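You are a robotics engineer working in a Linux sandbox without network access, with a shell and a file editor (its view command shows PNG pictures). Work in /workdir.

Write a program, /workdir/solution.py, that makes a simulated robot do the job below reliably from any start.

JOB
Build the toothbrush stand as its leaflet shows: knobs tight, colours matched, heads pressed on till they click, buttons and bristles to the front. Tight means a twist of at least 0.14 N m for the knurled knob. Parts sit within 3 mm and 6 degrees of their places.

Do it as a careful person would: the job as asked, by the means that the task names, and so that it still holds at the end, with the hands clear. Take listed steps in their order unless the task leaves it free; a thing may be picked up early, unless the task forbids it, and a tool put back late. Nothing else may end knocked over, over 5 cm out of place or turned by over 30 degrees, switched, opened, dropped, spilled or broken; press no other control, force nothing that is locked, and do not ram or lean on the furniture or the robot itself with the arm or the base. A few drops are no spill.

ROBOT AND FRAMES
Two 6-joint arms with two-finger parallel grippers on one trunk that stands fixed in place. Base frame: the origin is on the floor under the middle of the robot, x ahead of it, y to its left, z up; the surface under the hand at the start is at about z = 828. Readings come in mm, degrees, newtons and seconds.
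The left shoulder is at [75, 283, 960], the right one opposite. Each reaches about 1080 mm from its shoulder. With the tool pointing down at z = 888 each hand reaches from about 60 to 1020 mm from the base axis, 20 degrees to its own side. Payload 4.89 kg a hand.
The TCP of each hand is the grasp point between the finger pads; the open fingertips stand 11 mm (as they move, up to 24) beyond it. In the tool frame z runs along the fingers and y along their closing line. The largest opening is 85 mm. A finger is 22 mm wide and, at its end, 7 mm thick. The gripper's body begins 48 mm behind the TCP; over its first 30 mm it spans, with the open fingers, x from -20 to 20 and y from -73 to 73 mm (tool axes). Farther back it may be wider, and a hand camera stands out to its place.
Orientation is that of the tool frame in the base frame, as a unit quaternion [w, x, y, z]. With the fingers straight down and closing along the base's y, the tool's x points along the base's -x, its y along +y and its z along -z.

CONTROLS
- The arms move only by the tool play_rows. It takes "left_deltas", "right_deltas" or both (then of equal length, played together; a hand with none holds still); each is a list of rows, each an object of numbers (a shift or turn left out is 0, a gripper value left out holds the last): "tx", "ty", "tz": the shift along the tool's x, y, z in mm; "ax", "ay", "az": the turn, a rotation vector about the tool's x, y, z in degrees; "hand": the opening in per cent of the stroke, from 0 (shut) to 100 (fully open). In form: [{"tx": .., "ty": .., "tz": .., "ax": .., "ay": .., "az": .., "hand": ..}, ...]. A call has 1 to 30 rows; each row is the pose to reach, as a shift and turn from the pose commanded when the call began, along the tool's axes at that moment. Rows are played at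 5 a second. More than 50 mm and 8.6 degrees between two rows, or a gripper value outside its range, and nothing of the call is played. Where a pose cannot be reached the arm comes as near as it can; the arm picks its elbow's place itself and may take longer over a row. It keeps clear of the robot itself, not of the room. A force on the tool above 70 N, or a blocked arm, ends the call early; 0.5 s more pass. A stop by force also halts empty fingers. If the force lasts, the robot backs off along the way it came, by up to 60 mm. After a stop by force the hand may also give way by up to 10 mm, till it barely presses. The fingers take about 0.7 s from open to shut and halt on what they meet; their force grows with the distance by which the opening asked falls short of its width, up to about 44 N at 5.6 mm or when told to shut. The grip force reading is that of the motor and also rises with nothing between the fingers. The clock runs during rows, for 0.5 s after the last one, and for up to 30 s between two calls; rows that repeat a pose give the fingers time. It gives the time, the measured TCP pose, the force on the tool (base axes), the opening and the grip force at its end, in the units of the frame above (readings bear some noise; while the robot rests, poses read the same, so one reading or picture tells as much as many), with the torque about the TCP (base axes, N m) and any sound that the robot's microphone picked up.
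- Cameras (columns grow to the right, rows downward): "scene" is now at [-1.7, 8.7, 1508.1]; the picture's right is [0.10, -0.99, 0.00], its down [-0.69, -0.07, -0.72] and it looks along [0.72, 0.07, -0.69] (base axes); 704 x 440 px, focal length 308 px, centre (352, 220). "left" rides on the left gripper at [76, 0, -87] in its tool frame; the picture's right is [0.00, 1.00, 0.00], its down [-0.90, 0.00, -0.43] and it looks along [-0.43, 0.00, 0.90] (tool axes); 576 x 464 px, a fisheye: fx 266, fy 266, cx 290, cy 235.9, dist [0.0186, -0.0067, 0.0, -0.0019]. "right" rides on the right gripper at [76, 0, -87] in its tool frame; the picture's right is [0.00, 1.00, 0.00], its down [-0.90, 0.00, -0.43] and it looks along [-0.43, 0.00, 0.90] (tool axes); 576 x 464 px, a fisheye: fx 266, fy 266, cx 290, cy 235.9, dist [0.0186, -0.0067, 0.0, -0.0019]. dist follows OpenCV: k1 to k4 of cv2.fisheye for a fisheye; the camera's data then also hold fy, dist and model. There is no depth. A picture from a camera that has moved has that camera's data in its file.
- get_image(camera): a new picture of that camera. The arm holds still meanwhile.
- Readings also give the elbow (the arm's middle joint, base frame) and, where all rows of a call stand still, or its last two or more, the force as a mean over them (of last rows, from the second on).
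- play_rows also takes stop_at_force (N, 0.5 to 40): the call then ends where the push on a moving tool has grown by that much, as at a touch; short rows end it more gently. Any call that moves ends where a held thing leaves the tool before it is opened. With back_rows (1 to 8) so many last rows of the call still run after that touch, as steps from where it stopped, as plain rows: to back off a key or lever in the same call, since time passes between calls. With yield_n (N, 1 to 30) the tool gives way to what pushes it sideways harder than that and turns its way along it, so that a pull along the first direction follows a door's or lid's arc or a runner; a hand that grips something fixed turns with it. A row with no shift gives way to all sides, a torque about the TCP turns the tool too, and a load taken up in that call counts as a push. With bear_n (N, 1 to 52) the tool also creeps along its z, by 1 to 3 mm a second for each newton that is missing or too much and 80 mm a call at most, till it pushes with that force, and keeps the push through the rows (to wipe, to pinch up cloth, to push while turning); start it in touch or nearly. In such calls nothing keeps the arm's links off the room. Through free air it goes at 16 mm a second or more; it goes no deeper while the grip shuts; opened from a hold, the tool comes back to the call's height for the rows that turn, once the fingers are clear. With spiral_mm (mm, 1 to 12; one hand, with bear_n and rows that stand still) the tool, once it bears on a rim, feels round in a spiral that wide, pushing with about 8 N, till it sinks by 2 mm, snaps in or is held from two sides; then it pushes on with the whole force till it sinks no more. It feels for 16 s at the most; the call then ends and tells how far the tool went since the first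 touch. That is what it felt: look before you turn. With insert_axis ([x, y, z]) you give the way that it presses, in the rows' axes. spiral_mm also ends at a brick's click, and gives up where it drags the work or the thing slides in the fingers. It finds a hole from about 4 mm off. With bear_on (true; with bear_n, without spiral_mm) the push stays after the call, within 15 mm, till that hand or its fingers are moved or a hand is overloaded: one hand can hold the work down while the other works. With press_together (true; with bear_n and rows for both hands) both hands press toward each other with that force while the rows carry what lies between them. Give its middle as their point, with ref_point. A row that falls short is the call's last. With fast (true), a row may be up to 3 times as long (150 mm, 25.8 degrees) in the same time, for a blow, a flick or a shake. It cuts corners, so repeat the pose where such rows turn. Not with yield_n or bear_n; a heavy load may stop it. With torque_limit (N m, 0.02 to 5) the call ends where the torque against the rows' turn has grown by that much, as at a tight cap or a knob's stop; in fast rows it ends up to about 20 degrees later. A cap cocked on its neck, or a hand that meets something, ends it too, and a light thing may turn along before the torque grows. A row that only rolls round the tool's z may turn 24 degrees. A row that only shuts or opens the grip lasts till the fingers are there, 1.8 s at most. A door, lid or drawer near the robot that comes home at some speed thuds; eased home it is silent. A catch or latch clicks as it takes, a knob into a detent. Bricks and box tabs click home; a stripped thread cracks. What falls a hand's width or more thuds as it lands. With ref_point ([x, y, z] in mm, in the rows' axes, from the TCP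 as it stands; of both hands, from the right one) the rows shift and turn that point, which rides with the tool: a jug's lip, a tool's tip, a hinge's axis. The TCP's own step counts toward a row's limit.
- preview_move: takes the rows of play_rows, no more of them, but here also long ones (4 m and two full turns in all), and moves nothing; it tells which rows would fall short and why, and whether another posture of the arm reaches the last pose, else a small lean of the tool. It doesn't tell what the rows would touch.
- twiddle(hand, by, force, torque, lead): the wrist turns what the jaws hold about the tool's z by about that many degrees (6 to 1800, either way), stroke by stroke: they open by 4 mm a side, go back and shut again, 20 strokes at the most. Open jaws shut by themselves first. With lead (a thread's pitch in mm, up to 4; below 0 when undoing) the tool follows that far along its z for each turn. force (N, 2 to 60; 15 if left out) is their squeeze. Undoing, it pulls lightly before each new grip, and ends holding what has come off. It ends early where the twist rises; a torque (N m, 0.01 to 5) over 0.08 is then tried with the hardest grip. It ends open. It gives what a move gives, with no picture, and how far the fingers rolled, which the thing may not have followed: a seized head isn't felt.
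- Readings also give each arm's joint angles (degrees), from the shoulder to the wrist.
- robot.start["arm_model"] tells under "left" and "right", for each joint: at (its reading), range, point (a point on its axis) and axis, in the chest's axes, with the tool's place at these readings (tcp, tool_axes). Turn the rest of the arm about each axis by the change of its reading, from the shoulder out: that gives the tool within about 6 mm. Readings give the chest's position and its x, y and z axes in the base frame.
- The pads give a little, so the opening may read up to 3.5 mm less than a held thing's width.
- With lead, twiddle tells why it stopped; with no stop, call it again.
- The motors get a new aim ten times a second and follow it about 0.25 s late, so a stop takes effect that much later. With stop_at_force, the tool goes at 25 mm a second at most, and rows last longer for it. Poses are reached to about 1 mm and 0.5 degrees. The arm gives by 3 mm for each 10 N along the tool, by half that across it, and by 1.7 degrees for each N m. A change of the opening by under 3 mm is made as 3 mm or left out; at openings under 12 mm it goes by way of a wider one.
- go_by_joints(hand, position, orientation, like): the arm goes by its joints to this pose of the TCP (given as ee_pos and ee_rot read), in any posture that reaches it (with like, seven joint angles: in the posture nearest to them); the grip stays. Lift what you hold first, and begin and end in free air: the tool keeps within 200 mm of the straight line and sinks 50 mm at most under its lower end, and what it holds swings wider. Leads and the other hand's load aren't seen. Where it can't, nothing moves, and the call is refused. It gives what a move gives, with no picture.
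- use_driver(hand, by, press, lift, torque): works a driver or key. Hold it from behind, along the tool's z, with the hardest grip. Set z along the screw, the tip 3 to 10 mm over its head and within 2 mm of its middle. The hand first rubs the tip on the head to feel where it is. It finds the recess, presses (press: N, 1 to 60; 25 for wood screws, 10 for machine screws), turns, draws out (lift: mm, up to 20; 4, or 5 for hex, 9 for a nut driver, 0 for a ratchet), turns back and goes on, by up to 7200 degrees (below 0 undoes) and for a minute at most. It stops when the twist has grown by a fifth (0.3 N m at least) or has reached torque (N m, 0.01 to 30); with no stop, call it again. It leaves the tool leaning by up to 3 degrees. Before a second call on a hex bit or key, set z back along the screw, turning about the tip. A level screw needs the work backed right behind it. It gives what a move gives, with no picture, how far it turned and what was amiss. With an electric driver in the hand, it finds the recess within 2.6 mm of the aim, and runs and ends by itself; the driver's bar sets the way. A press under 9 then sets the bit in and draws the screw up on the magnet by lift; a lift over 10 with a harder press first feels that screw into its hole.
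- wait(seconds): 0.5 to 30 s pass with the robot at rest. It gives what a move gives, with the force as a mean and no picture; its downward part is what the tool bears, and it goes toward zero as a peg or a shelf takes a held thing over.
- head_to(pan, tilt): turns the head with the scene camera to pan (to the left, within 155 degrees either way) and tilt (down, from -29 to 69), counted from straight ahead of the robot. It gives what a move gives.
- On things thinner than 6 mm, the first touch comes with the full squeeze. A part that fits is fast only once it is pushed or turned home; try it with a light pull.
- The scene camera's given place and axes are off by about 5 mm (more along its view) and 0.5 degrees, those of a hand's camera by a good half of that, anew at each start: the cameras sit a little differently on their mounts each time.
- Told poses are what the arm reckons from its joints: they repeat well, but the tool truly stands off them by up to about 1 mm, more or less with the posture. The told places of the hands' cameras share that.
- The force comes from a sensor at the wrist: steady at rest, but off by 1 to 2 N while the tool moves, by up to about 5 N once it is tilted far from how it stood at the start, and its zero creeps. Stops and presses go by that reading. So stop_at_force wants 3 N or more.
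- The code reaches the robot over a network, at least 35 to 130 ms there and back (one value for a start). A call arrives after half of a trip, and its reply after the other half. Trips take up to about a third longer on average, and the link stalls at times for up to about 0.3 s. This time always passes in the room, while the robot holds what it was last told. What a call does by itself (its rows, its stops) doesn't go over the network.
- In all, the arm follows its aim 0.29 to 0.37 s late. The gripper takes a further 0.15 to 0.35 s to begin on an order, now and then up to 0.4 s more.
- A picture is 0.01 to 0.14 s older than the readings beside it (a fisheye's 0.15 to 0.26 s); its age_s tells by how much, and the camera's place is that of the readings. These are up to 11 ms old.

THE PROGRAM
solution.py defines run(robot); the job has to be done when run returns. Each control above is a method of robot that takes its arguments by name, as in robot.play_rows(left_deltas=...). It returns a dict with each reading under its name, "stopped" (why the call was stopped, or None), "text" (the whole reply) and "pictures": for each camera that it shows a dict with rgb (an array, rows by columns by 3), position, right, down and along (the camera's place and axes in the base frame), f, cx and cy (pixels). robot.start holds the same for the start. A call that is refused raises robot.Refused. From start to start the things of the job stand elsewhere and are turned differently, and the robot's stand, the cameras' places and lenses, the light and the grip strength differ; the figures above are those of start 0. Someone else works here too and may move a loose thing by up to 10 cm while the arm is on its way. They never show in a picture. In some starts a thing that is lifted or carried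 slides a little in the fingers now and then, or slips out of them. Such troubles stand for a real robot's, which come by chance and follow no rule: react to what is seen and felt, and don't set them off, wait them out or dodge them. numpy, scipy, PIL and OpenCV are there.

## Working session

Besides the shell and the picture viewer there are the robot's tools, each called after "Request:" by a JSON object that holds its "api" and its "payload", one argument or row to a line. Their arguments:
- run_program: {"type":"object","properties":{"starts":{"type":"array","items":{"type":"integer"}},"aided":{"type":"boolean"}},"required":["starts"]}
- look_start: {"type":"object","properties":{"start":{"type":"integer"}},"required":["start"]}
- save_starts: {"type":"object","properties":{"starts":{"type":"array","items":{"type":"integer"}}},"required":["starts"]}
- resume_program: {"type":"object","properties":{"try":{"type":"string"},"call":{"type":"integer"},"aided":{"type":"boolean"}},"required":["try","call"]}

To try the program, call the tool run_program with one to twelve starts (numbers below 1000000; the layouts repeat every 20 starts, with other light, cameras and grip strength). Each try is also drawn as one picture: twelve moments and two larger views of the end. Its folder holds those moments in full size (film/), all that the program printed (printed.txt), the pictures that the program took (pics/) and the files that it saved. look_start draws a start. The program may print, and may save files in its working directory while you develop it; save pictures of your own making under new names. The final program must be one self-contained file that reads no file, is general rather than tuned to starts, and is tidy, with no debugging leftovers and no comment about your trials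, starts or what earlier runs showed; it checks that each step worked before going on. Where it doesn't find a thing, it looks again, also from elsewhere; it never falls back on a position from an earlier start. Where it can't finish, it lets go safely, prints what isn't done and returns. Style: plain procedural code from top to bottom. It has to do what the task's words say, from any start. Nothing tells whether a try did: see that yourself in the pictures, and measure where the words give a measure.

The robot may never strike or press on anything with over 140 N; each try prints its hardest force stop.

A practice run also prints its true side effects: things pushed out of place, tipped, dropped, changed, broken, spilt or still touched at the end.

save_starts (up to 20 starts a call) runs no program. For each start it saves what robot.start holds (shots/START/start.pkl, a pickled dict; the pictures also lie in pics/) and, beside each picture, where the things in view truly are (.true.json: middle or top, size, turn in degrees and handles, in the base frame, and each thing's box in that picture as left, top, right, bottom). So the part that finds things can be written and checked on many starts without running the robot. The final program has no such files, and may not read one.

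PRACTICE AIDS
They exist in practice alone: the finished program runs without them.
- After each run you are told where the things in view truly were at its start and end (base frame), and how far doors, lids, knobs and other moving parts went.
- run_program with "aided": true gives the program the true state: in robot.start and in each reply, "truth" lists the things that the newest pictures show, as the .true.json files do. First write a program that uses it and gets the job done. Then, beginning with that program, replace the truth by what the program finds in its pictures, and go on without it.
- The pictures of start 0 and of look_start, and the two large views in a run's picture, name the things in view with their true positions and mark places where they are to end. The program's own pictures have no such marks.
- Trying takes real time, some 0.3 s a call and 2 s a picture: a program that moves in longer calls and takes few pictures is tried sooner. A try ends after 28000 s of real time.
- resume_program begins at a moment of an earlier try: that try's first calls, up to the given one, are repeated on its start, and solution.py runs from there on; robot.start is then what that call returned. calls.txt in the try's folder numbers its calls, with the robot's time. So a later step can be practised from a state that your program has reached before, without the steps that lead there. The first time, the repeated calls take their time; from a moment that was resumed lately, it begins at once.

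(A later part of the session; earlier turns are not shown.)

```bash
cd /workdir && cut -c1-230 runs/011_start4/out.txt | sed -n 1,130p
```

```text
  29.7 mount right True [1.12, 2.73, -2.98, 0.07, -0.01, 0.15] [844.5, -31.0, 850.5] -97.25
  33.2 tray ([825.0, -403.7, 828.0], -86.0)
  40.7  find blue handle True [871.1, -434.5, 832.0] err [0.1, -1.5, -0.0] yaw -2.0 lean 0.0/0 0.70(159) v11
  40.7  find pink handle True [868.3, -310.5, 832.0] err [0.3, -1.5, -0.0] yaw -2.0 lean 0.0/0 0.80(179) v11
  40.7  find green handle True [873.0, -496.4, 832.0] err [0.0, -1.4, -0.0] yaw -2.0 lean 0.0/0 0.62(139) v11
  40.7  find orange handle True [869.9, -372.5, 832.0] err [0.9, -1.5, -0.0] yaw -2.0 lean 0.0/0 0.59(134) v11
  40.7  find blue head True [774.5, -375.1, 832.0] err [1.5, -1.1, -0.0] yaw -2.0 lean 0.0/0 0.63(109) v11
  40.7  find pink head True [777.0, -498.6, 832.0] err [1.0, -0.6, -0.0] yaw -2.0 lean 0.0/0 0.66(114) v11
  40.7  find green head True [773.0, -313.1, 832.0] err [2.0, -1.1, -0.0] yaw -2.0 lean 0.0/0 0.60(103) v11
  40.7  find orange head True [775.8, -436.8, 832.0] err [1.8, -0.8, -0.0] yaw -2.0 lean 0.0/0 0.64(112) v11
  70.3 mount left True [0.43, -1.64, -1.2, -0.07, 0.07, 0.1] [844.6, -29.5, 850.0] -97.26
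  73.4 tray ([807.0, 253.7, 827.5], -94.0)
  82.5  find plate True [873.6, 252.4, 845.7] err [0.7, 0.4, -0.3] yaw 0.2 lean 0.2/0 0.88(491) v23
  82.5  find beaker True [781.4, 157.0, 831.5] err [0.4, 0.0, -0.0] yaw -82.0 lean 0.0/0 0.70(130) v23
  82.5  find spacer True [784.7, 355.4, 831.5] err [0.7, 0.4, -0.0] yaw 27.0 lean 0.0/0 0.84(121) v23
  82.5  find spacer False 0.0  0.18(26) 0.15(21) 0.18(26) v23
  82.5  find knob True [805.9, 270.4, 831.5] err [-0.1, 0.4, -0.5] yaw -170.0 lean 0.0/0 0.93(52) v23
  82.5  find knob True [761.0, 266.0, 831.5] err [1.0, -0.0, -0.5] yaw -63.0 lean 0.0/0 0.71(42) v23
  93.1  find spacer True [723.1, 373.0, 831.5] err [0.1, -0.0, -0.0] yaw 122.0 lean 0.0/0 0.13(19) 0.72(104) v26
  93.1 INSTALL spacer -106.0 cpu 7
  93.1  plan ('left', [722.0, 373.0, 878.0, -0.0, -10.0], 0, [858.0, 76.0, 850.0])
  96.5  find spacer True [723.0, 372.7, 831.5] err [0.0, -0.3, -0.0] yaw 122.0 lean 0.0/0 0.83(40) v27
 103.2  took True [722.3, 372.8, 913.2, -0.0, -9.8] F=[-0.2, 0.3, -0.3] op=15.5
 107.3  stand True [844.7, -29.3, 850.0] -97.2 1.00(192)
 107.3  grip True [7.0, 0.3, 46.6] err [0.9, 0.3, -0.5] yaw 122.8 lean 0.2/0 0.90(36) v28
 108.5  poise miss [-0.2, 0.6, 0.1] [856.5, 75.0, 974.5, -0.3, -10.6] F=[0.0, 0.5, -0.2] op=15.5
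 112.8  down 4 N left 2.5 [856.8, 75.6, 896.6, -0.3, -10.6] F=[-0.1, 0.9, 0.4] op=15.5
 115.7 INSTALL spacer 106.0 cpu 8
 115.7  plan ('left', [783.0, 356.0, 878.0, -30.0, -20.0], -30, [831.0, -134.0, 850.0])
 119.0  find spacer True [784.3, 355.4, 831.5] err [0.3, 0.4, -0.0] yaw 27.0 lean 0.0/0 0.81(39) v29
 125.6  took True [783.1, 355.7, 913.7, -30.1, -19.9] F=[-0.2, 0.3, -0.4] op=14.9
 130.9  stand True [845.0, -29.2, 850.0] -97.21 1.00(192)
 130.9  grip True [12.6, 0.4, 45.2] err [2.3, -0.1, -1.0] yaw 27.5 lean 0.1/0 0.73(30) v30
 132.1  poise miss [0.6, -0.1, -0.4] [827.8, -132.8, 974.7, -30.1, -20.0] F=[-0.8, 0.3, -0.4] op=14.9
 133.3  down 4 N left 75.1 [828.9, -133.2, 968.9, -30.1, -20.4] F=[1.2, -1.0, -1.0] op=14.9
 134.3  stand True [845.3, -29.4, 850.0] -97.22 1.00(192)
 134.3  grip True [12.8, 1.0, 45.1] err [2.3, -0.2, -0.8] yaw 28.1 lean 0.3/0 0.76(31) v31
 135.5  poise miss [-0.2, -0.4, -0.1] [828.9, -133.3, 974.4, -30.0, -19.8] F=[-0.6, 0.4, -0.3] op=14.9
 137.2  down 4 N left 64.5 [829.2, -133.7, 958.3, -30.2, -20.0] F=[1.2, -1.4, -0.2] op=14.9
 141.7  down 9 N left 2.3 [829.6, -133.6, 896.1, -30.1, -20.0] F=[-0.6, 0.3, 2.8] op=14.9
 144.9 INSTALL plate 0.0 cpu 9
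 144.9  plan ('left', [875.0, 300.0, 868.0, 88.0, 10.0], 83, [845.0, -29.0, 905.0])
 150.5  find plate True [873.3, 252.4, 845.9] err [0.3, 0.4, -0.1] yaw 0.2 lean 0.2/0 0.90(169) v32
 157.6  took True [875.1, 299.8, 902.9, 88.2, 10.3] F=[-0.2, 0.0, -1.3] op=47.9
 161.6  stand True [844.6, -29.2, 850.0] -97.3 0.99(179)
 161.6  grip True [41.8, -0.3, 30.0] err [0.0, 0.1, -0.3] yaw -0.2 lean 0.2/0 0.78(118) v33
 164.1  poise miss [-0.0, 0.0, 0.7] [850.0, 16.7, 949.3, 83.0, 9.7] F=[-0.5, 0.1, -0.9] op=47.9
 165.4  down 3 N left 0.8 [850.0, 16.5, 941.8, 83.0, 9.7] F=[-0.1, 0.2, -1.1] op=47.9
 165.4  grip True [41.9, -0.2, 30.2] err [-0.5, 0.4, 0.1] yaw -0.1 lean 0.4/0 0.88(134) v34
 167.2  down 4 N left 2.6 [850.2, 16.7, 927.2, 83.0, 9.8] F=[-0.2, 0.1, -0.5] op=47.9
 170.1  seated plate [0.3, -0.4, 0.0] err [-0.1, 0.3, -0.0] yaw -0.1 lean 0.3/0 0.90(169) v35
 170.1 INSTALL knob -106.0 cpu 10
 170.1  plan ('left', [806.0, 270.0, 859.0, -0.0, 0.0], 0, [858.0, 76.0, 918.0])
 174.6  find knob True [806.4, 270.4, 831.5] err [0.4, 0.4, -0.5] yaw -170.0 lean 0.0/0 1.00(19) v36
 180.3  took True [806.4, 270.4, 893.2, 0.1, -0.0] F=[0.1, -0.1, -0.3] op=21.4
 183.5  stand True [844.6, -29.5, 850.0] -97.13 0.84(155)
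 183.5  grip True [0.8, 0.1, 27.5] err [0.6, -0.4, -0.7] yaw -170.5 lean 0.2/0 1.00(18) v37
 185.7  poise miss [0.4, 0.1, 0.6] [858.2, 75.5, 954.4, 0.1, -0.0] F=[-0.1, -0.1, -0.7] op=21.4
 187.1  down 4 N left 2.9 [858.5, 75.7, 945.9, 0.1, 0.0] F=[0.3, 0.0, 0.2] op=21.4
 197.8   roll 312 [857.9, 75.6, 945.9, -168.3, 0.0] F=[-0.7, 0.4, -2.1] op=21.4 [-0.1, 0.05, -0.03]
 210.8   roll 312 [857.8, 75.7, 945.1, -168.3, -0.3] F=[-0.4, -0.5, -2.6] op=21.4 [0.05, -0.03, -0.02]
 222.7   roll 312 [857.2, 75.5, 943.9, -169.0, -0.3] F=[-2.5, -2.4, -0.4] op=21.4 [0.07, -0.02, 0.0]
 235.0   roll 312 [857.7, 75.6, 943.4, -168.5, 0.1] F=[0.3, -0.8, -1.0] op=21.4 [0.08, 0.04, 0.0]
 249.9   roll 312 [857.8, 75.6, 942.1, -168.7, -0.1] F=[-0.2, -0.1, -0.2] op=21.4 [0.02, 0.04, -0.01]
 263.0   roll 312 [857.9, 75.7, 941.7, -168.4, -0.0] F=[-0.9, -0.3, -0.3] op=21.4 [0.02, -0.03, -0.02]
 296.2     > twiddle ['fingers rolled: 286.0', 'strokes: 4', 'stopped: the twist at the wrist rose to the torque asked for']
 296.2     twiddled [857.7, 75.7, 939.9, -92.8, -0.2] F=[0.0, 0.1, -0.2] op=33.3 [0.0, -0.02, -0.01]
 297.5 INSTALL knob 106.0 cpu 11
 297.5  plan ('left', [757.0, 269.0, 861.0, -30.0, -20.0], -30, [831.0, -135.0, 918.0])
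 301.1  find knob True [761.7, 265.2, 831.5] err [1.7, -0.8, -0.5] yaw -63.0 lean 0.0/0 1.00(19) v38
 306.9  took True [757.1, 267.4, 896.0, -29.8, -20.0] F=[-1.0, -0.2, -0.5] op=21.4
 311.9  stand True [845.8, -29.5, 850.0] -97.12 0.83(136)
 311.9  grip True [3.9, 0.3, 30.3] err [2.1, -0.9, -1.2] yaw -64.0 lean 0.3/0 0.95(18) v39
 313.1  poise miss [-0.5, -0.2, 0.2] [827.2, -131.6, 957.1, -29.7, -20.0] F=[-0.5, -0.4, -0.3] op=21.4
 314.5  down 4 N left 2.7 [827.0, -132.1, 948.0, -29.8, -20.0] F=[-1.3, -0.6, -0.1] op=21.4
 325.8  stand True [845.3, -30.8, 850.0] -97.16 0.67(124)
 337.0   roll 312 [831.3, -134.7, 946.5, -143.5, 0.1] F=[-3.1, 2.4, 0.2] op=21.4 [0.05, -0.15, 0.04]
 348.4   roll 312 [831.9, -134.5, 944.3, -143.5, 0.3] F=[0.5, 4.9, -1.2] op=21.4 [0.14, -0.18, 0.05]
 359.4   roll 312 [831.7, -134.8, 944.0, -143.7, -0.0] F=[-2.5, 3.3, -0.1] op=21.4 [0.05, 0.05, 0.05]
 372.3   roll 312 [832.6, -135.4, 942.9, -143.9, 0.3] F=[0.2, 5.0, -0.1] op=21.4 [0.04, -0.23, 0.05]
 384.8   roll 312 [832.3, -135.9, 942.2, -143.6, 0.0] F=[-0.7, -0.2, -2.2] op=21.4 [-0.01, -0.08, 0.02]
 396.6   roll 312 [832.7, -135.6, 941.5, -144.4, 0.0] F=[0.2, 1.8, -0.9] op=21.4 [0.11, -0.1, 0.02]
 429.2     > twiddle ['fingers rolled: 276.0', 'strokes: 4', 'stopped: the twist at the wrist rose to the torque asked for']
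 429.2     twiddled [831.8, -136.7, 940.3, -65.3, -0.2] F=[-0.7, -0.4, 0.1] op=33.3 [0.07, -0.11, 0.03]
 430.5 INSTALL blue handle -67.5 cpu 13
 430.5  plan ('right', [870.0, -436.0, 940.0, 61.0, -20.0], 53, [854.0, 36.0, 850.0])
 436.2  find blue handle True [871.6, -432.6, 831.5] err [0.6, 0.4, -0.5] yaw -0.7 lean 0.0/0 0.70(53) v41
 443.9  took True [871.0, -434.0, 974.1, 61.1, -20.0] F=[0.1, -0.3, -2.1] op=25.7
 450.2  stand True [845.0, -31.8, 850.0] -97.1 0.61(97)
 450.2  grip True [35.1, 0.4, 101.5] err [1.6, 1.4, 0.1] yaw -0.8 lean 0.7/1 0.45(39) v42
 453.5  poise miss [0.0, -0.0, -0.4] [851.7, 32.7, 1023.8, 52.7, -20.7] F=[-0.5, -0.4, -1.2] op=25.7
 455.0  down 4 N left 57.7 [851.9, 32.8, 1012.1, 52.7, -20.8] F=[-0.6, 0.2, 0.3] op=25.7
 457.2  down 9 N left 58.0 [851.0, 32.9, 1012.4, 52.7, -20.8] F=[0.3, -0.2, 1.4] op=25.7
 458.3  stand True [845.4, -31.6, 850.0] -97.16 0.56(89)
 458.3  grip True [34.9, 0.2, 101.4] err [1.2, 0.7, 0.4] yaw -0.2 lean 0.7/1 0.39(33) v43
 459.4  poise miss [-0.7, -0.0, -0.0] [852.3, 32.9, 1023.2, 53.2, -20.8] F=[-1.0, -0.1, -1.8] op=25.7
 460.9  down 4 N left 57.8 [852.4, 33.1, 1012.0, 53.2, -20.8] F=[-0.6, -0.1, -0.1] op=25.7
 463.1  down 9 N left 57.8 [852.0, 32.7, 1012.0, 53.3, -20.9] F=[-0.5, 0.2, -0.2] op=25.7
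 466.2  poise miss [0.4, 0.0, -0.9] [852.2, 34.1, 1024.1, 52.7, -20.6] F=[-1.2, -0.3, -1.7] op=25.7
 467.7  down 4 N left 58.0 [852.3, 33.5, 1012.2, 52.7, -20.9] F=[0.3, -0.3, 0.1] op=25.7
 470.0  down 9 N left 58.0 [852.1, 33.5, 1012.2, 52.7, -20.7] F=[-0.5, -0.7, -0.1] op=25.7
 474.1  poise miss [1.1, -0.6, 0.2] [850.7, 31.6, 1023.0, 52.7, -20.8] F=[-1.2, -0.8, -2.0] op=25.7
 475.3  down 4 N left 64.3 [850.9, 32.3, 1018.5, 52.7, -20.9] F=[-0.2, -0.6, -1.1] op=25.7
 477.4  poise miss [-0.0, 0.4, -0.0] [850.7, 33.2, 1023.2, 52.7, -20.8] F=[-1.0, -1.0, -1.4] op=25.7
 478.8  down 4 N left 57.8 [850.9, 33.5, 1012.0, 52.7, -20.8] F=[-0.8, -0.2, 0.0] op=25.7
 481.0  down 9 N left 57.8 [851.1, 33.5, 1012.0, 53.2, -20.6] F=[-0.1, -0.1, 1.0] op=25.7
 485.2  poise miss [1.3, -0.6, -0.1] [852.4, 32.8, 1023.3, 52.7, -20.4] F=[-0.3, 0.0, -2.3] op=25.7
 486.6  down 4 N left 57.8 [852.3, 33.2, 1012.0, 52.8, -20.5] F=[0.4, 0.7, 0.1] op=25.7
 488.9  down 9 N left 57.8 [852.2, 33.3, 1012.0, 52.7, -20.5] F=[0.5, 0.3, -0.1] op=25.7
 491.0  poise miss [0.1, -0.2, -0.4] [854.1, 35.3, 1023.6, 52.7, -20.4] F=[-1.2, -0.9, -1.6] op=25.7
 494.7  down 4 N left 3.0 [853.9, 35.0, 957.2, 52.8, -20.5] F=[-0.5, -0.2, 1.1] op=25.7
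 498.1  seated blue handle [0.0, 0.1, 0.0] err [0.3, -0.0, -0.0] yaw -0.3 lean 0.6/0 0.68(52) v44
 498.1 INSTALL pink handle -22.5 cpu 14
 498.1  plan ('right', [868.0, -311.0, 940.0, 61.0, -10.0], 53, [848.0, -9.0, 850.0])
 502.1  find pink handle True [868.3, -309.1, 831.5] err [0.3, -0.1, -0.5] yaw -0.7 lean 0.0/0 0.68(52) v45
 510.2  took True [868.6, -310.1, 973.9, 61.3, -10.1] F=[-0.4, 0.6, -2.2] op=25.7
 515.2  stand True [845.7, -31.8, 850.0] -97.03 0.59(106)
 515.2  grip True [16.9, 0.2, 106.4] err [2.1, 0.7, -0.8] yaw -0.1 lean 1.0/1 0.51(44) v46
 516.4  poise miss [-0.5, -0.3, 0.4] [847.0, -12.1, 1023.3, 52.9, -10.9] F=[-0.5, 0.0, -1.5] op=25.7
 517.8  down 4 N left 57.6 [847.2, -12.3, 1012.3, 52.9, -10.9] F=[-0.5, -0.5, 0.2] op=25.7
 520.0  down 9 N left 57.6 [846.9, -12.3, 1012.3, 52.9, -10.9] F=[-0.4, -0.5, 0.7] op=25.7
 521.1  stand True [845.6, -31.7, 850.0] -97.0 0.58(105)
 521.1  grip True [17.2, 0.2, 106.4] err [1.5, 0.9, -0.1] yaw -0.1 lean 0.5/1 0.48(41) v47
 522.2  poise miss [0.3, -0.1, -0.2] [847.0, -12.0, 1023.9, 52.9, -10.7] F=[-1.2, -0.1, -1.6] op=25.7
 523.7  down 4 N left 57.5 [847.1, -11.8, 1012.2, 52.8, -10.6] F=[-0.7, -0.2, -1.0] op=25.7
 526.0  down 9 N left 57.5 [846.8, -11.9, 1012.2, 52.8, -10.6] F=[-0.3, -0.3, 0.7] op=25.7
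 528.0  poise miss [0.6, 0.2, 0.8] [847.9, -11.0, 1023.0, 53.3, -10.5] F=[-0.6, -0.5, -1.3] op=25.7
 531.8  down 4 N left 2.5 [848.3, -10.5, 957.3, 53.3, -10.5] F=[-0.9, -0.2, 0.3] op=25.7
 535.3  seated pink handle [0.1, -0.1, 0.0] err [0.6, -0.3, -0.0] yaw -0.7 lean 0.1/0 0.71(54) v48
 535.3 INSTALL green handle 22.5 cpu 15
```

```bash
cd /workdir && cut -c1-200 runs/011_start12/out.txt; echo; cut -c1-200 runs/011_start0/out.txt | sed -n 19,30p; echo; cut -c1-260 runs/011_start17/out.txt | sed -n 19,82p
```

```text
  26.7 mount right True [2.71, -0.65, -0.55, 0.12, -0.26, -0.08] [639.3, 65.2, 851.0] -84.07
  30.2 tray ([619.1, -298.7, 828.5], -90.0)
  37.7  find blue handle True [672.3, -329.6, 832.5] err [1.3, -0.6, 0.5] yaw -0.0 lean 0.0/0 0.85(194) v11
  37.7  find pink handle True [672.9, -205.0, 832.5] err [1.9, 0.0, 0.5] yaw 0.0 lean 0.0/0 0.87(193) v11
  37.7  find green handle True [672.3, -391.9, 832.5] err [2.3, -0.9, 0.5] yaw 0.0 lean 0.0/0 0.77(176) v11
  37.7  find orange handle True [672.6, -267.3, 832.5] err [1.6, -0.3, 0.5] yaw -0.0 lean 0.0/0 0.75(171) v11
  37.7  find blue head True [577.0, -267.2, 832.5] err [3.0, -1.2, 0.5] yaw -0.0 lean 0.0/0 0.64(110) v11
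  37.7  find pink head True [575.8, -391.3, 832.5] err [1.8, -1.3, 0.5] yaw 0.0 lean 0.0/0 0.69(120) v11
  37.7  find green head True [577.4, -205.0, 832.5] err [3.4, -1.0, 0.5] yaw -0.0 lean 0.0/0 0.58(101) v11
  37.7  find orange head True [576.4, -329.4, 832.5] err [2.4, -1.4, 0.5] yaw -0.0 lean 0.0/0 0.62(107) v11
  67.2 mount left False [0.0, 0.0, 0.0, 0.0, 0.0, 0.0] [642.0, 68.0, 851.0] -84.0
  91.7 mount left False [0.0, 0.0, 0.0, 0.0, 0.0, 0.0] [642.0, 68.0, 851.0] -84.0
  91.7 END

  80.5 INSTALL spacer -106.0 cpu 7
  80.5  plan ('left', [650.0, 509.0, 879.0, -60.0, 0.0], -30, [650.0, 220.0, 851.0])
  84.0  find spacer False [650.3, 509.1, 832.2] err [0.3, 1.1, 0.7] yaw 70.0 lean 0.0/0 0.21(10) v24
  84.0   ! take the spacer is not where it was 
  84.0 RECOVER [651.1, 509.1, 928.3, -60.3, -0.1] F=[-0.2, -0.4, -0.7] op=34.0
  98.5  find spacer True [650.2, 508.8, 832.2] err [0.2, 0.8, 0.7] yaw 70.0 lean 0.0/0 0.76(110) v27
  98.5  plan ('left', [650.0, 509.0, 879.0, -60.0, 0.0], -30, [650.0, 220.0, 851.0])
 101.7  find spacer False [650.2, 508.8, 832.2] err [0.2, 0.8, 0.7] yaw 70.0 lean 0.0/0 0.23(11) v28
 101.7   ! take the spacer is not where it was 
 101.7 RECOVER [650.5, 508.6, 929.7, -60.1, -0.3] F=[0.1, -0.3, -0.1] op=34.0
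 117.3  find spacer True [650.3, 509.0, 832.2] err [0.3, 1.0, 0.7] yaw 70.0 lean 0.0/0 0.81(116) v31
 117.3  plan ('left', [650.0, 509.0, 879.0, -60.0, 0.0], -30, [650.0, 220.0, 851.0])

  82.2 INSTALL spacer 106.0 cpu 7
  82.2  plan ('left', [626.0, 454.0, 879.0, 0.0, 0.0], 0, [613.0, 72.0, 850.0])
  85.3  find spacer True [626.1, 453.6, 831.9] err [0.1, -0.4, 0.4] yaw 9.0 lean 0.0/0 0.85(41) v24
  92.0  took True [625.8, 453.7, 913.6, -0.1, -0.1] F=[-0.6, -0.1, -0.3] op=14.8
  96.4  stand True [677.1, -11.7, 850.4] 127.5 1.00(192)
  96.4  grip True [-2.4, 0.8, 47.1] err [1.6, 0.2, -1.6] yaw 0.5 lean 0.2/1 1.00(39) v25
  97.6  poise miss [-0.2, -0.2, -0.4] [610.8, 71.4, 975.4, -0.1, 0.5] F=[-0.2, 0.3, 0.1] op=14.8
  98.9  down 4 N left 75.2 [610.9, 71.4, 969.7, -0.1, 0.3] F=[0.7, 0.0, 0.8] op=14.8
 100.0  stand True [677.4, -11.9, 850.4] 127.51 1.00(188)
 100.0  grip True [-2.8, 0.7, 47.1] err [2.0, 0.1, -1.7] yaw 0.0 lean 0.2/0 0.97(37) v26
 102.4  poise miss [-0.2, 0.3, 0.1] [610.6, 71.2, 974.9, -0.1, 0.5] F=[-0.4, -0.4, -0.1] op=14.8
 103.6  down 4 N left 75.5 [611.1, 71.6, 970.0, -0.1, 0.3] F=[0.5, -0.3, 0.9] op=14.8
 107.0  poise miss [0.0, -0.2, -0.5] [611.6, 71.7, 975.5, -0.1, 0.3] F=[-0.4, -0.2, 0.3] op=14.8
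 108.2  down 4 N left 73.8 [611.8, 71.9, 968.3, -0.1, 0.3] F=[0.5, 0.7, -0.7] op=14.8
 110.4  poise miss [0.3, -0.2, -0.4] [608.7, 71.7, 975.4, 0.5, 0.3] F=[-0.5, -0.3, 0.1] op=14.8
 111.7  down 4 N left 76.0 [608.6, 71.5, 970.5, 0.5, 0.3] F=[0.0, -0.1, 0.8] op=14.8
 113.9  poise miss [-0.4, 0.0, 0.2] [610.7, 72.8, 974.8, -0.1, 0.3] F=[-0.3, 0.0, 0.0] op=14.8
 115.2  down 4 N left 74.3 [611.8, 72.5, 968.8, -0.1, 0.3] F=[0.6, -0.1, 0.3] op=14.8
 117.4  poise miss [0.4, 0.1, -0.1] [610.0, 70.2, 975.1, -0.1, 0.5] F=[-0.1, 0.6, -0.4] op=14.8
 118.6  down 4 N left 75.8 [610.1, 70.1, 970.3, -0.1, 0.5] F=[0.0, 0.3, 1.6] op=14.8
 120.9  poise miss [-0.2, 0.3, 0.1] [613.2, 71.3, 974.9, -0.1, 0.5] F=[-0.4, 0.4, -0.2] op=14.8
 125.2  down 4 N left 0.9 [612.7, 71.9, 895.4, -0.1, 0.3] F=[-0.6, 0.2, 2.3] op=14.8
 128.6 INSTALL spacer -106.0 cpu 8
 128.6  plan ('left', [667.0, 351.0, 879.0, -0.0, -10.0], 0, [742.0, -96.0, 850.0])
 132.1  find spacer True [668.1, 350.9, 831.9] err [0.1, -0.1, 0.4] yaw -176.0 lean 0.0/0 0.85(41) v27
 138.9  took True [667.2, 351.2, 913.7, -0.1, -10.0] F=[0.5, 0.1, -0.3] op=14.8
 143.3  stand True [677.3, -11.6, 850.4] 127.51 1.00(192)
 143.3  grip True [6.2, 1.1, 46.2] err [-0.4, 0.5, -0.4] yaw 178.9 lean 0.3/0 0.80(33) v28
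 145.7  poise miss [-0.2, -0.2, 0.2] [739.9, -96.5, 974.3, -0.1, -10.3] F=[0.6, 0.2, 0.3] op=14.8
 148.3  down 4 N left 41.9 [739.3, -96.5, 935.9, -0.1, -10.3] F=[0.7, 0.5, 0.3] op=14.8
 152.2  down 9 N left 2.3 [739.7, -96.3, 896.3, -0.1, -10.4] F=[-0.3, 0.2, 4.0] op=14.8
 155.6 INSTALL plate 0.0 cpu 8
 155.6  plan ('left', [731.0, 346.0, 869.0, -99.0, -0.0], -52, [677.0, -12.0, 905.0])
 160.6  find plate True [730.7, 345.6, 846.0] err [-0.3, -0.4, 0.0] yaw -0.2 lean 0.1/0 0.84(158) v29
 167.3  took True [731.2, 345.1, 903.8, -99.1, -0.1] F=[-1.1, 0.1, -0.8] op=48.0
 172.0  stand True [677.2, -11.6, 850.4] 127.48 0.99(165)
 172.0  grip True [-0.4, 0.6, 22.4] err [0.3, 0.5, -0.3] yaw 0.1 lean 0.6/0 0.67(110) v30
 175.2  poise miss [-0.2, -0.4, -0.7] [676.8, -11.4, 951.0, -52.4, 0.4] F=[-0.3, -0.2, 0.3] op=48.0
 176.5  down 3 N left -0.1 [676.9, -11.5, 941.2, -52.4, 0.4] F=[-0.4, 0.2, -0.2] op=48.0
 176.5  grip True [-0.6, 0.8, 22.5] err [-0.2, -0.3, -0.3] yaw -0.5 lean 0.2/0 0.72(118) v31
 178.4  down 4 N left 2.5 [677.1, -11.7, 927.4, -52.5, 0.3] F=[-0.1, 0.4, 0.4] op=48.0
 181.6  seated plate [0.7, -0.3, 0.0] err [-0.2, 0.1, 0.4] yaw -0.6 lean 0.2/0 0.84(157) v32
 181.6 INSTALL knob 106.0 cpu 9
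 181.6  plan ('left', [674.0, 403.0, 859.0, 0.0, 0.0], 0, [613.0, 73.0, 919.0])
 185.6  find knob True [673.8, 403.6, 831.9] err [-0.2, -0.4, -0.1] yaw 160.0 lean 0.0/0 1.00(19) v33
 191.6  took True [673.1, 403.5, 894.1, -0.2, 0.0] F=[-0.5, 0.3, -0.4] op=22.1
 195.6  stand True [677.3, -11.6, 850.4] 127.52 0.78(76)
 195.6  grip True [0.2, 0.9, 27.5] err [-0.4, 0.1, -0.4] yaw 160.0 lean 0.3/0 1.00(19) v34
 196.8  poise miss [-0.5, -0.2, 0.8] [613.3, 71.6, 954.6, -0.2, -0.1] F=[-0.1, 0.3, 0.6] op=22.1
 198.2  down 4 N left 3.0 [612.8, 72.0, 946.4, -0.2, 0.0] F=[-0.2, 0.4, 1.1] op=22.1
 209.7   roll 312 [612.8, 72.3, 946.3, -176.3, -0.1] F=[-0.3, 0.2, 0.0] op=22.1 [-0.07, -0.06, 0.01]
 221.9   roll 312 [612.3, 72.1, 945.1, -176.3, -0.5] F=[-2.4, -2.0, 0.1] op=22.1 [-0.1, -0.04, 0.02]
 233.2   roll 312 [612.5, 72.0, 945.0, -175.9, -0.1] F=[-0.8, 0.6, 0.1] op=22.1 [-0.01, -0.07, 0.03]
 246.1   roll 312 [613.0, 72.3, 943.7, -175.8, -0.2] F=[-0.4, -0.8, -2.3] op=21.6 [0.05, -0.1, 0.01]
 258.1   roll 312 [612.6, 72.2, 943.3, -176.3, 0.1] F=[-1.7, -3.1, 0.0] op=21.6 [0.0, 0.02, 0.03]
 269.1   roll 312 [613.1, 72.1, 941.9, -176.3, -0.1] F=[0.0, -0.3, 0.1] op=21.6 [0.03, -0.03, 0.03]
 302.4     > twiddle ['fingers rolled: 280.0', 'strokes: 4', 'stopped: the twist at the wrist rose to the torque asked for']
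 302.4     twiddled [612.7, 72.0, 941.6, -92.8, 0.2] F=[-0.4, 0.1, -0.2] op=33.6 [-0.02, -0.06, -0.01]
 303.7 INSTALL knob -106.0 cpu 10
 303.7  plan ('left', [597.0, 413.0, 861.0, -15.0, -10.0], -15, [742.0, -96.0, 919.0])
 307.7  find knob True [600.7, 412.2, 831.9] err [0.7, 0.2, -0.1] yaw 67.0 lean 0.0/0 1.00(19) v35
 313.7  took True [598.3, 413.1, 895.5, -14.8, -9.7] F=[0.2, -0.2, -0.4] op=21.6
 319.1  stand True [677.6, -11.4, 850.4] 127.41 0.80(110)
 319.1  grip True [2.5, 0.6, 29.2] err [0.8, 0.3, -1.1] yaw 65.6 lean 0.3/5 1.00(19) v36
```

```bash
cd /workdir; ls; wc -l src/*; cat build.sh; cat src/a_head.py src/b_arm.py src/c_move.py
```

```text
__pycache__
build.sh
core.py
dev_cal.py
dev_col.py
dev_geo.py
dev_reach.py
dev_truth.py
dev_truth2.py
devlib.py
explib.py
old
pics
runs
shots
solution.py
src
start0
t_base.py
t_cal.py
t_data.py
t_det.py
t_find.py
t_fit.py
t_fit2.py
t_k.py
t_leaf.py
t_plan.py
t_prof.py
t_rad.py
t_tray.py
v
  112 src/a_head.py
   91 src/b_arm.py
  139 src/c_move.py
  297 src/d_see.py
   59 src/dev.txt
  103 src/e_world.py
  124 src/f_find.py
  114 src/g_survey.py
  121 src/h_plan.py
  267 src/i_handle.py
   34 src/j_main.py
    1 src/known.txt
   30 src/z_data.py
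    1 src/z_none.py
  129 src/z_phys.py
 1622 total
#!/bin/bash
# build.sh FILES... : joins the parts into solution.py
cd /workdir/src; cat [a-y]_*.py > ../core.py; cat ../core.py "$@" > ../solution.py; python3 -m py_compile ../solution.py
"""Builds the toothbrush stand: spacers, rack plate, knobs, handles, heads, beaker.

Lengths are in mm, angles in degrees, forces in N. A pose is [x, y, z, yaw, tilt]: the tool
points down, is tilted about its closing line (towards its camera's side) and then yawed.
"""
import itertools

import cv2
import numpy as np
from scipy.optimize import least_squares
from scipy.spatial.transform import Rotation

# The kit. Places on the base run along it from the middle of its four discs.
BASE_THICK = 22.5
DISCS = (-67.5, -22.5, 22.5, 67.5)
DISC_RADIUS = 18.5
RODS = (-106.0, 106.0)
ROD_HEIGHT = 74.5
RING = 159.0
PLATE_HOLE = 14.2
TRAY_FLOOR = 4.0
TRAY_HALF = (130.0, 100.0)
TRAY_RIM = 18.0
LEAFLET_LEAN = 33.0
SIZE = {  # radius and height
    "spacer": (7.5, 55.0), "knob": (11.0, 18.0), "beaker": (28.0, 85.0),
    "handle": (13.0, 150.0), "head": (6.8, 68.0), "plate": (24.0, 8.0),
}
PROFILE = {  # heights and radii of the coloured bodies
    "handle": ((0, 13.0), (108, 13.0), (128, 9.6)),
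    "head": ((0, 6.5), (14, 7.0), (30, 4.9), (42, 3.5), (50, 3.1)),
    "beaker": ((0, 28.0), (85, 28.0)),
}
SEAT = {  # how high a part's foot ends above the base, and how far above that it meets its rod, hole or ring
    "spacer": (0.0, 74.5), "plate": (55.0, 19.5), "knob": (68.5, 6.0),
    "handle": (0.0, 63.0), "head": (143.0, 7.0), "beaker": (0.0, 5.0),
}
GRASP = {  # the height at which a part is taken, how far beyond the TCP that lies, and its width there
    "spacer": (42.0, 5.0, 16.0), "plate": (10.0, 12.5, 48.0), "knob": (12.0, 15.0, 22.0),
    "handle": (103.0, 5.0, 26.0), "head": (55.0, 1.0, 13.0), "beaker": (68.0, 5.0, 56.0),
}
HEAD_TRAVEL = 13.0
COLOURS = ("blue", "pink", "green", "orange")
HUES = {  # middle hue, its tolerance, least saturation
    "blue": (225, 25, 0.40), "pink": (340, 24, 0.16), "green": (122, 30, 0.28),
    "orange": (20, 14, 0.70), "teal": (174, 18, 0.35), "bamboo": (42, 10, 0.33), "wood": (25, 10, 0.22),
}

# The robot.
UPPER_ARM, FOREARM, ARM_OFFSET, WRIST, TOOL = 425.0, 392.2, 134.0, 100.0, 242.0
STROKE = 85.0
UP = np.array([0.0, 0.0, 1.0])

state = {}


class Trouble(Exception):
    """A step did not work."""


# ---------------------------------------------------------------- geometry

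def heading(angle):
    return np.array([np.cos(np.radians(angle)), np.sin(np.radians(angle)), 0.0])


def wrap(angle):
    return (angle + 180.0) % 360.0 - 180.0


def bearing(vector):
    return np.degrees(np.arctan2(vector[1], vector[0]))


def unit(vectors):
    return vectors / (np.linalg.norm(vectors, axis=-1, keepdims=True) + 1e-9)


def yaw_axes(yaw):
    return np.stack([heading(yaw), heading(yaw + 90), UP], 1)


def tool_axes(pose):
    c, s = np.cos(np.radians(pose[4])), np.sin(np.radians(pose[4]))
    return yaw_axes(pose[3]) @ np.array([[-c, 0, -s], [0, 1, 0], [s, 0, -c]])


def make_pose(point, yaw, tilt=0.0):
    return np.array([point[0], point[1], point[2], yaw, tilt], float)


def raised(pose, height):
    return pose + np.array([0, 0, height, 0, 0])


def upright(part):
    return part["axes"][2, 2] > 0.95


def yaw_of(part):
    return bearing(part["axes"][:, 0])


def name_of(part):
    return " ".join(filter(None, (part.get("colour"), part["kind"])))


def on_base(along, height=0.0, across=0.0):
    """A point given in the frame of the stand's base; across is positive towards its back."""
    base = state["base"]
    return base["at"] + yaw_axes(base["yaw"]) @ np.array([along, across, height])


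# ---------------------------------------------------------------- arm and room model

def arm_shape(hand, pose):
    """Returns the reach to spare (below 0: out of reach) and balls that cover the arm."""
    axes, shoulder = tool_axes(pose), state["shoulder"][hand]
    side = 1.0 if hand == "left" else -1.0
    wrist = pose[:3] - TOOL * axes[:, 2]
    out = wrist - shoulder
    radius = max(np.hypot(out[0], out[1]), ARM_OFFSET + 1)
    azimuth = np.degrees(np.arctan2(out[1], out[0]) + side * np.arcsin(ARM_OFFSET / radius))
    normal = heading(azimuth + 90)
    link = np.cross(axes[:, 2], normal)
    link /= np.linalg.norm(link)
    knuckle = wrist - WRIST * link
    forearm_end = knuckle + side * ARM_OFFSET * normal
    span = forearm_end - shoulder
    length = np.linalg.norm(span)
    roll = np.degrees(np.arctan2(link @ axes[:, 1], -link @ axes[:, 0]))
    roll = abs(pose[3] - azimuth + wrap(-roll - pose[3] + azimuth))
    spare = min(UPPER_ARM + FOREARM - 6 - length, length - 250, 5 * (170 - roll))
    foot = min((length ** 2 + UPPER_ARM ** 2 - FOREARM ** 2) / (2 * length), UPPER_ARM)
    elbow = shoulder + (span * foot + np.cross(span, normal) * np.sqrt(UPPER_ARM ** 2 - foot ** 2)) / length
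    centres = [wrist, knuckle, (knuckle + forearm_end) / 2]
    centres += [forearm_end + (elbow - forearm_end) * k for k in (0, 0.15, 0.3, 0.45)]
    return spare, np.c_[centres, np.full(len(centres), 52.0)]


def fingertip(opening):
    """How far the fingertips stand beyond the TCP."""
    return np.sqrt(57.15 ** 2 - (opening / 2 - 5.4) ** 2) - 32.6


def gripper_shape(opening):
    """Balls (x, y, z, radius) that cover the gripper, in the tool frame."""
    opening = round(opening)
    if opening not in state["shapes"]:
        half, tip = opening / 2, fingertip(opening)
        knee = np.array([57 + 0.11 * opening, -64 - 0.28 * opening])
        rods = [  # from (y, z), to (y, z), radius, half width
            ((half + 3.5, tip - 3.5), (half + 3.5, tip - 36), 3.5, 8),
            ((half + 9, tip - 9), (half + 9, tip - 36), 4, 6),
            ((half + 9, tip - 43), (half + 27, tip - 51), 6.5, 9),
            ((half + 27, tip - 51), knee, 6.5, 9),
            ((half + 8, tip - 46), (14, -80), 6, 14),
            (knee, (30, -84), 6.5, 3),
            ((6, -59), (32, -84), 10, 11),
        ]
        balls = []
        for start, end, radius, width in rods:
            count = int(np.hypot(*np.subtract(end, start)) / radius) + 2
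            for y, z in np.linspace(start, end, count):
                balls += [(x, s * y, z, radius) for x in (-width, 0, width) for s in (-1, 1)]
        balls += [(x, y, -110, 12) for x in (-27, 0, 27) for y in (-20, 20)]
        balls += [(0, 0, z, 41) for z in (-125, -150, -175, -200)]
        balls += [(-46, y, z, 13) for y in (-9, 9) for z in (-92, -105, -118)]
        balls += [(78, 0, -100, 21), (55, 0, -114, 11)]
        state["shapes"][opening] = np.array(balls, float)
    return state["shapes"][opening]


def block(centre, half, yaw=0.0, corner=0.0, axes=None):
    """An obstacle: a box whose upright edges may be rounded."""
    axes = yaw_axes(yaw) if axes is None else axes
    return np.r_[centre, axes.ravel(), half, corner]


def post(foot, radius, height, axes=np.eye(3)):
    return block(foot + axes[:, 2] * height / 2, (radius, radius, height / 2), corner=radius, axes=axes)


def distances(points, blocks):
    """Signed distance of each point (columns) from each block (rows)."""
    local = np.abs((points[None] - blocks[:, None, :3]) @ blocks[:, 3:12].reshape(-1, 3, 3))
    corner = blocks[:, None, 15]
    beyond = local - blocks[:, None, 12:15]
    flat = beyond[..., :2] + corner[..., None]
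    side = np.linalg.norm(np.maximum(flat, 0), axis=2) + np.minimum(flat.max(2), 0) - corner
    top = beyond[..., 2]
    return np.hypot(np.maximum(side, 0), np.maximum(top, 0)) + np.minimum(np.maximum(side, top), 0)


def clearance(hand, pose, balls, blocks):
    """Returns the reach to spare and the least gap (30 at most) between arm, gripper or load and the blocks."""
    spare, arm = arm_shape(hand, pose)
    centres = pose[:3] + balls[:, :3] @ tool_axes(pose).T
    gap = min(30.0, (distances(arm[:, :3], blocks) - arm[:, 3]).min())
    near = blocks[distances(centres[::7], blocks).min(1) < 130]
    if len(near):
        gap = min(gap, (distances(centres, near) - balls[:, 3]).min())
    return spare, gap

# ---------------------------------------------------------------- moving

def call(name, **arguments):
    reply = getattr(state["robot"], name)(**arguments)
    state["reply"] = reply
    return reply


def measured(hand):
    """The TCP's place and the tool's axes, as last read."""
    reply = state["reply"]
    w, x, y, z = reply[hand + "_ee_rot"]
    return np.array(reply[hand + "_ee_pos"], float), Rotation.from_quat([x, y, z, w]).as_matrix()


def pose_of(hand):
    place, axes = measured(hand)
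    joints = state["reply"][hand + "_joint angles"]
    rough = (joints[6] - joints[0]) * (1 if hand == "left" else -1)
    yaw = rough + wrap(np.degrees(np.arctan2(-axes[0, 1], axes[1, 1])) - rough)
    return make_pose(place, yaw, np.degrees(np.arctan2(-axes[:, 2] @ heading(yaw), -axes[2, 2])))


def opening_of(hand):
    return float(np.clip(state["reply"][hand + "_opening"], 0, STROKE))


def force_on(hand):
    return np.array(state["reply"][hand + "_contact_force"], float)


def make_row(shift, turn=(0, 0, 0)):
    return dict(zip(("tx", "ty", "tz", "ax", "ay", "az"), map(float, np.r_[shift, turn])))


def play(hand, rows, **options):
    return call("play_rows", **{hand + "_deltas": rows}, **options)


def play_poses(hand, poses, opening=None, **options):
    """Plays the poses as rows; returns why the arm was stopped, or None."""
    for first in range(0, len(poses), 30):
        place, axes = measured(hand)
        rows = [make_row(axes.T @ (pose[:3] - place),
                         Rotation.from_matrix(axes.T @ tool_axes(pose)).as_rotvec(degrees=True))
                for pose in poses[first:first + 30]]
        if opening is not None:
            rows[0]["hand"] = 100 * opening / STROKE
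        if play(hand, rows, **options)["stopped"]:
            return state["reply"]["stopped"]
    return None


def spaced(waypoints, step, turn=8.0):
    """Poses along the waypoints, at most a step or a turn apart."""
    waypoints = np.array(waypoints)
    legs = np.diff(waypoints, axis=0)
    lengths = np.maximum(np.linalg.norm(legs[:, :3], axis=1) / step, np.linalg.norm(legs[:, 3:], axis=1) / turn)
    poses = []
    for start, leg, length in zip(waypoints, legs, lengths):
        count = int(np.ceil(length))
        poses += [start + leg * k / count for k in range(1, count + 1)]
    return poses or [waypoints[-1]]


def glide(hand, waypoints, opening=None, step=35.0, **options):
    """Moves through the waypoints and comes to rest."""
    start = pose_of(hand)
    poses = [start] + spaced([start] + list(waypoints), step)
    if len(poses) > 3:
        poses[1:-1] = [0.7 * poses[0] + 0.3 * poses[1]] + poses[1:-1] + [0.3 * poses[-2] + 0.7 * poses[-1]]
    stopped = play_poses(hand, poses[1:] + poses[-1:], opening, **options)
    if stopped:
        raise Trouble("the %s hand was stopped: %s" % (hand, stopped))


def shift(hand, by, step=5.0, **options):
    """Shifts the tool in a straight line; returns why it was stopped, or None."""
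    by = measured(hand)[1].T @ np.asarray(by, float)
    count = int(np.clip(np.ceil(np.linalg.norm(by) / step), 1, 29))
    rows = [make_row(by * k / count) for k in range(1, count + 1)]
    return play(hand, rows + rows[-1:], **options)["stopped"]


def set_opening(hand, opening):
    """Opens or shuts the fingers; returns the opening reached."""
    play(hand, [{"hand": 100 * opening / STROKE}] * 2)
    return opening_of(hand)


def carried(hand):
    """Balls that cover what the hand holds."""
    return np.concatenate([np.zeros((0, 4))] + [load_shape(part) for part in state["parts"] if part.get("held") == hand])


def within_reach(hand, pose, spare=15.0):
    """The pose, drawn in towards the shoulder as far as the arm's reach asks."""
    pose = pose.copy()
    inward = state["shoulder"][hand][:2] - pose[:2]
    for _ in range(30):
        if arm_shape(hand, pose)[0] >= spare:
            break
        pose[:2] += 10 * inward / np.linalg.norm(inward)
    return pose


def travel(hand, goal, opening=None):
    """Goes to the goal by a way that keeps arm, gripper and load clear of everything known."""
    start, blocks = pose_of(hand), obstacles()
    load = carried(hand)
    balls = np.r_[gripper_shape(opening_of(hand)), load]
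    if opening is not None and abs(opening - opening_of(hand)) > 3:
        balls = np.r_[balls, gripper_shape(opening)]
    ends = [clearance(hand, pose, balls, blocks) for pose in (start, goal)]
    least_spare = min(0.0, ends[0][0], ends[1][0]) - 1
    ways = [[goal]]
    for height in max(start[2], goal[2]) + np.array([0, 25, 50, 80, 120, 160, 220]):
        above = [within_reach(hand, raised(pose, height - pose[2]), 3) for pose in (start, goal)]
        middle = (above[0] + above[1]) / 2
        middle[:2] += 0.2 * (state["shoulder"][hand][:2] * (1, 0) - middle[:2])
        ways += [above + [goal], [above[0], middle, above[1], goal]]
    best = (-np.inf, None)
    for way in ways:
        worst = np.inf
        for pose in spaced([start] + way, 16, 8):
            spare, gap = clearance(hand, pose, balls, blocks)
            wanted = min([25.0] + [end[1] + 0.15 * np.linalg.norm(pose[:3] - at[:3])
                                   for end, at in zip(ends, (start, goal))])
            worst = min(worst, gap - wanted, -100 if spare < least_spare else np.inf)
            if worst <= best[0]:
                break
        if worst > best[0]:
            best = (worst, way)
        if best[0] > -1:
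            break
    if best[0] < -18:
        raise Trouble("no clear way for the %s hand" % hand)
    glide(hand, best[1], opening, 35 if len(load) else 45)
```

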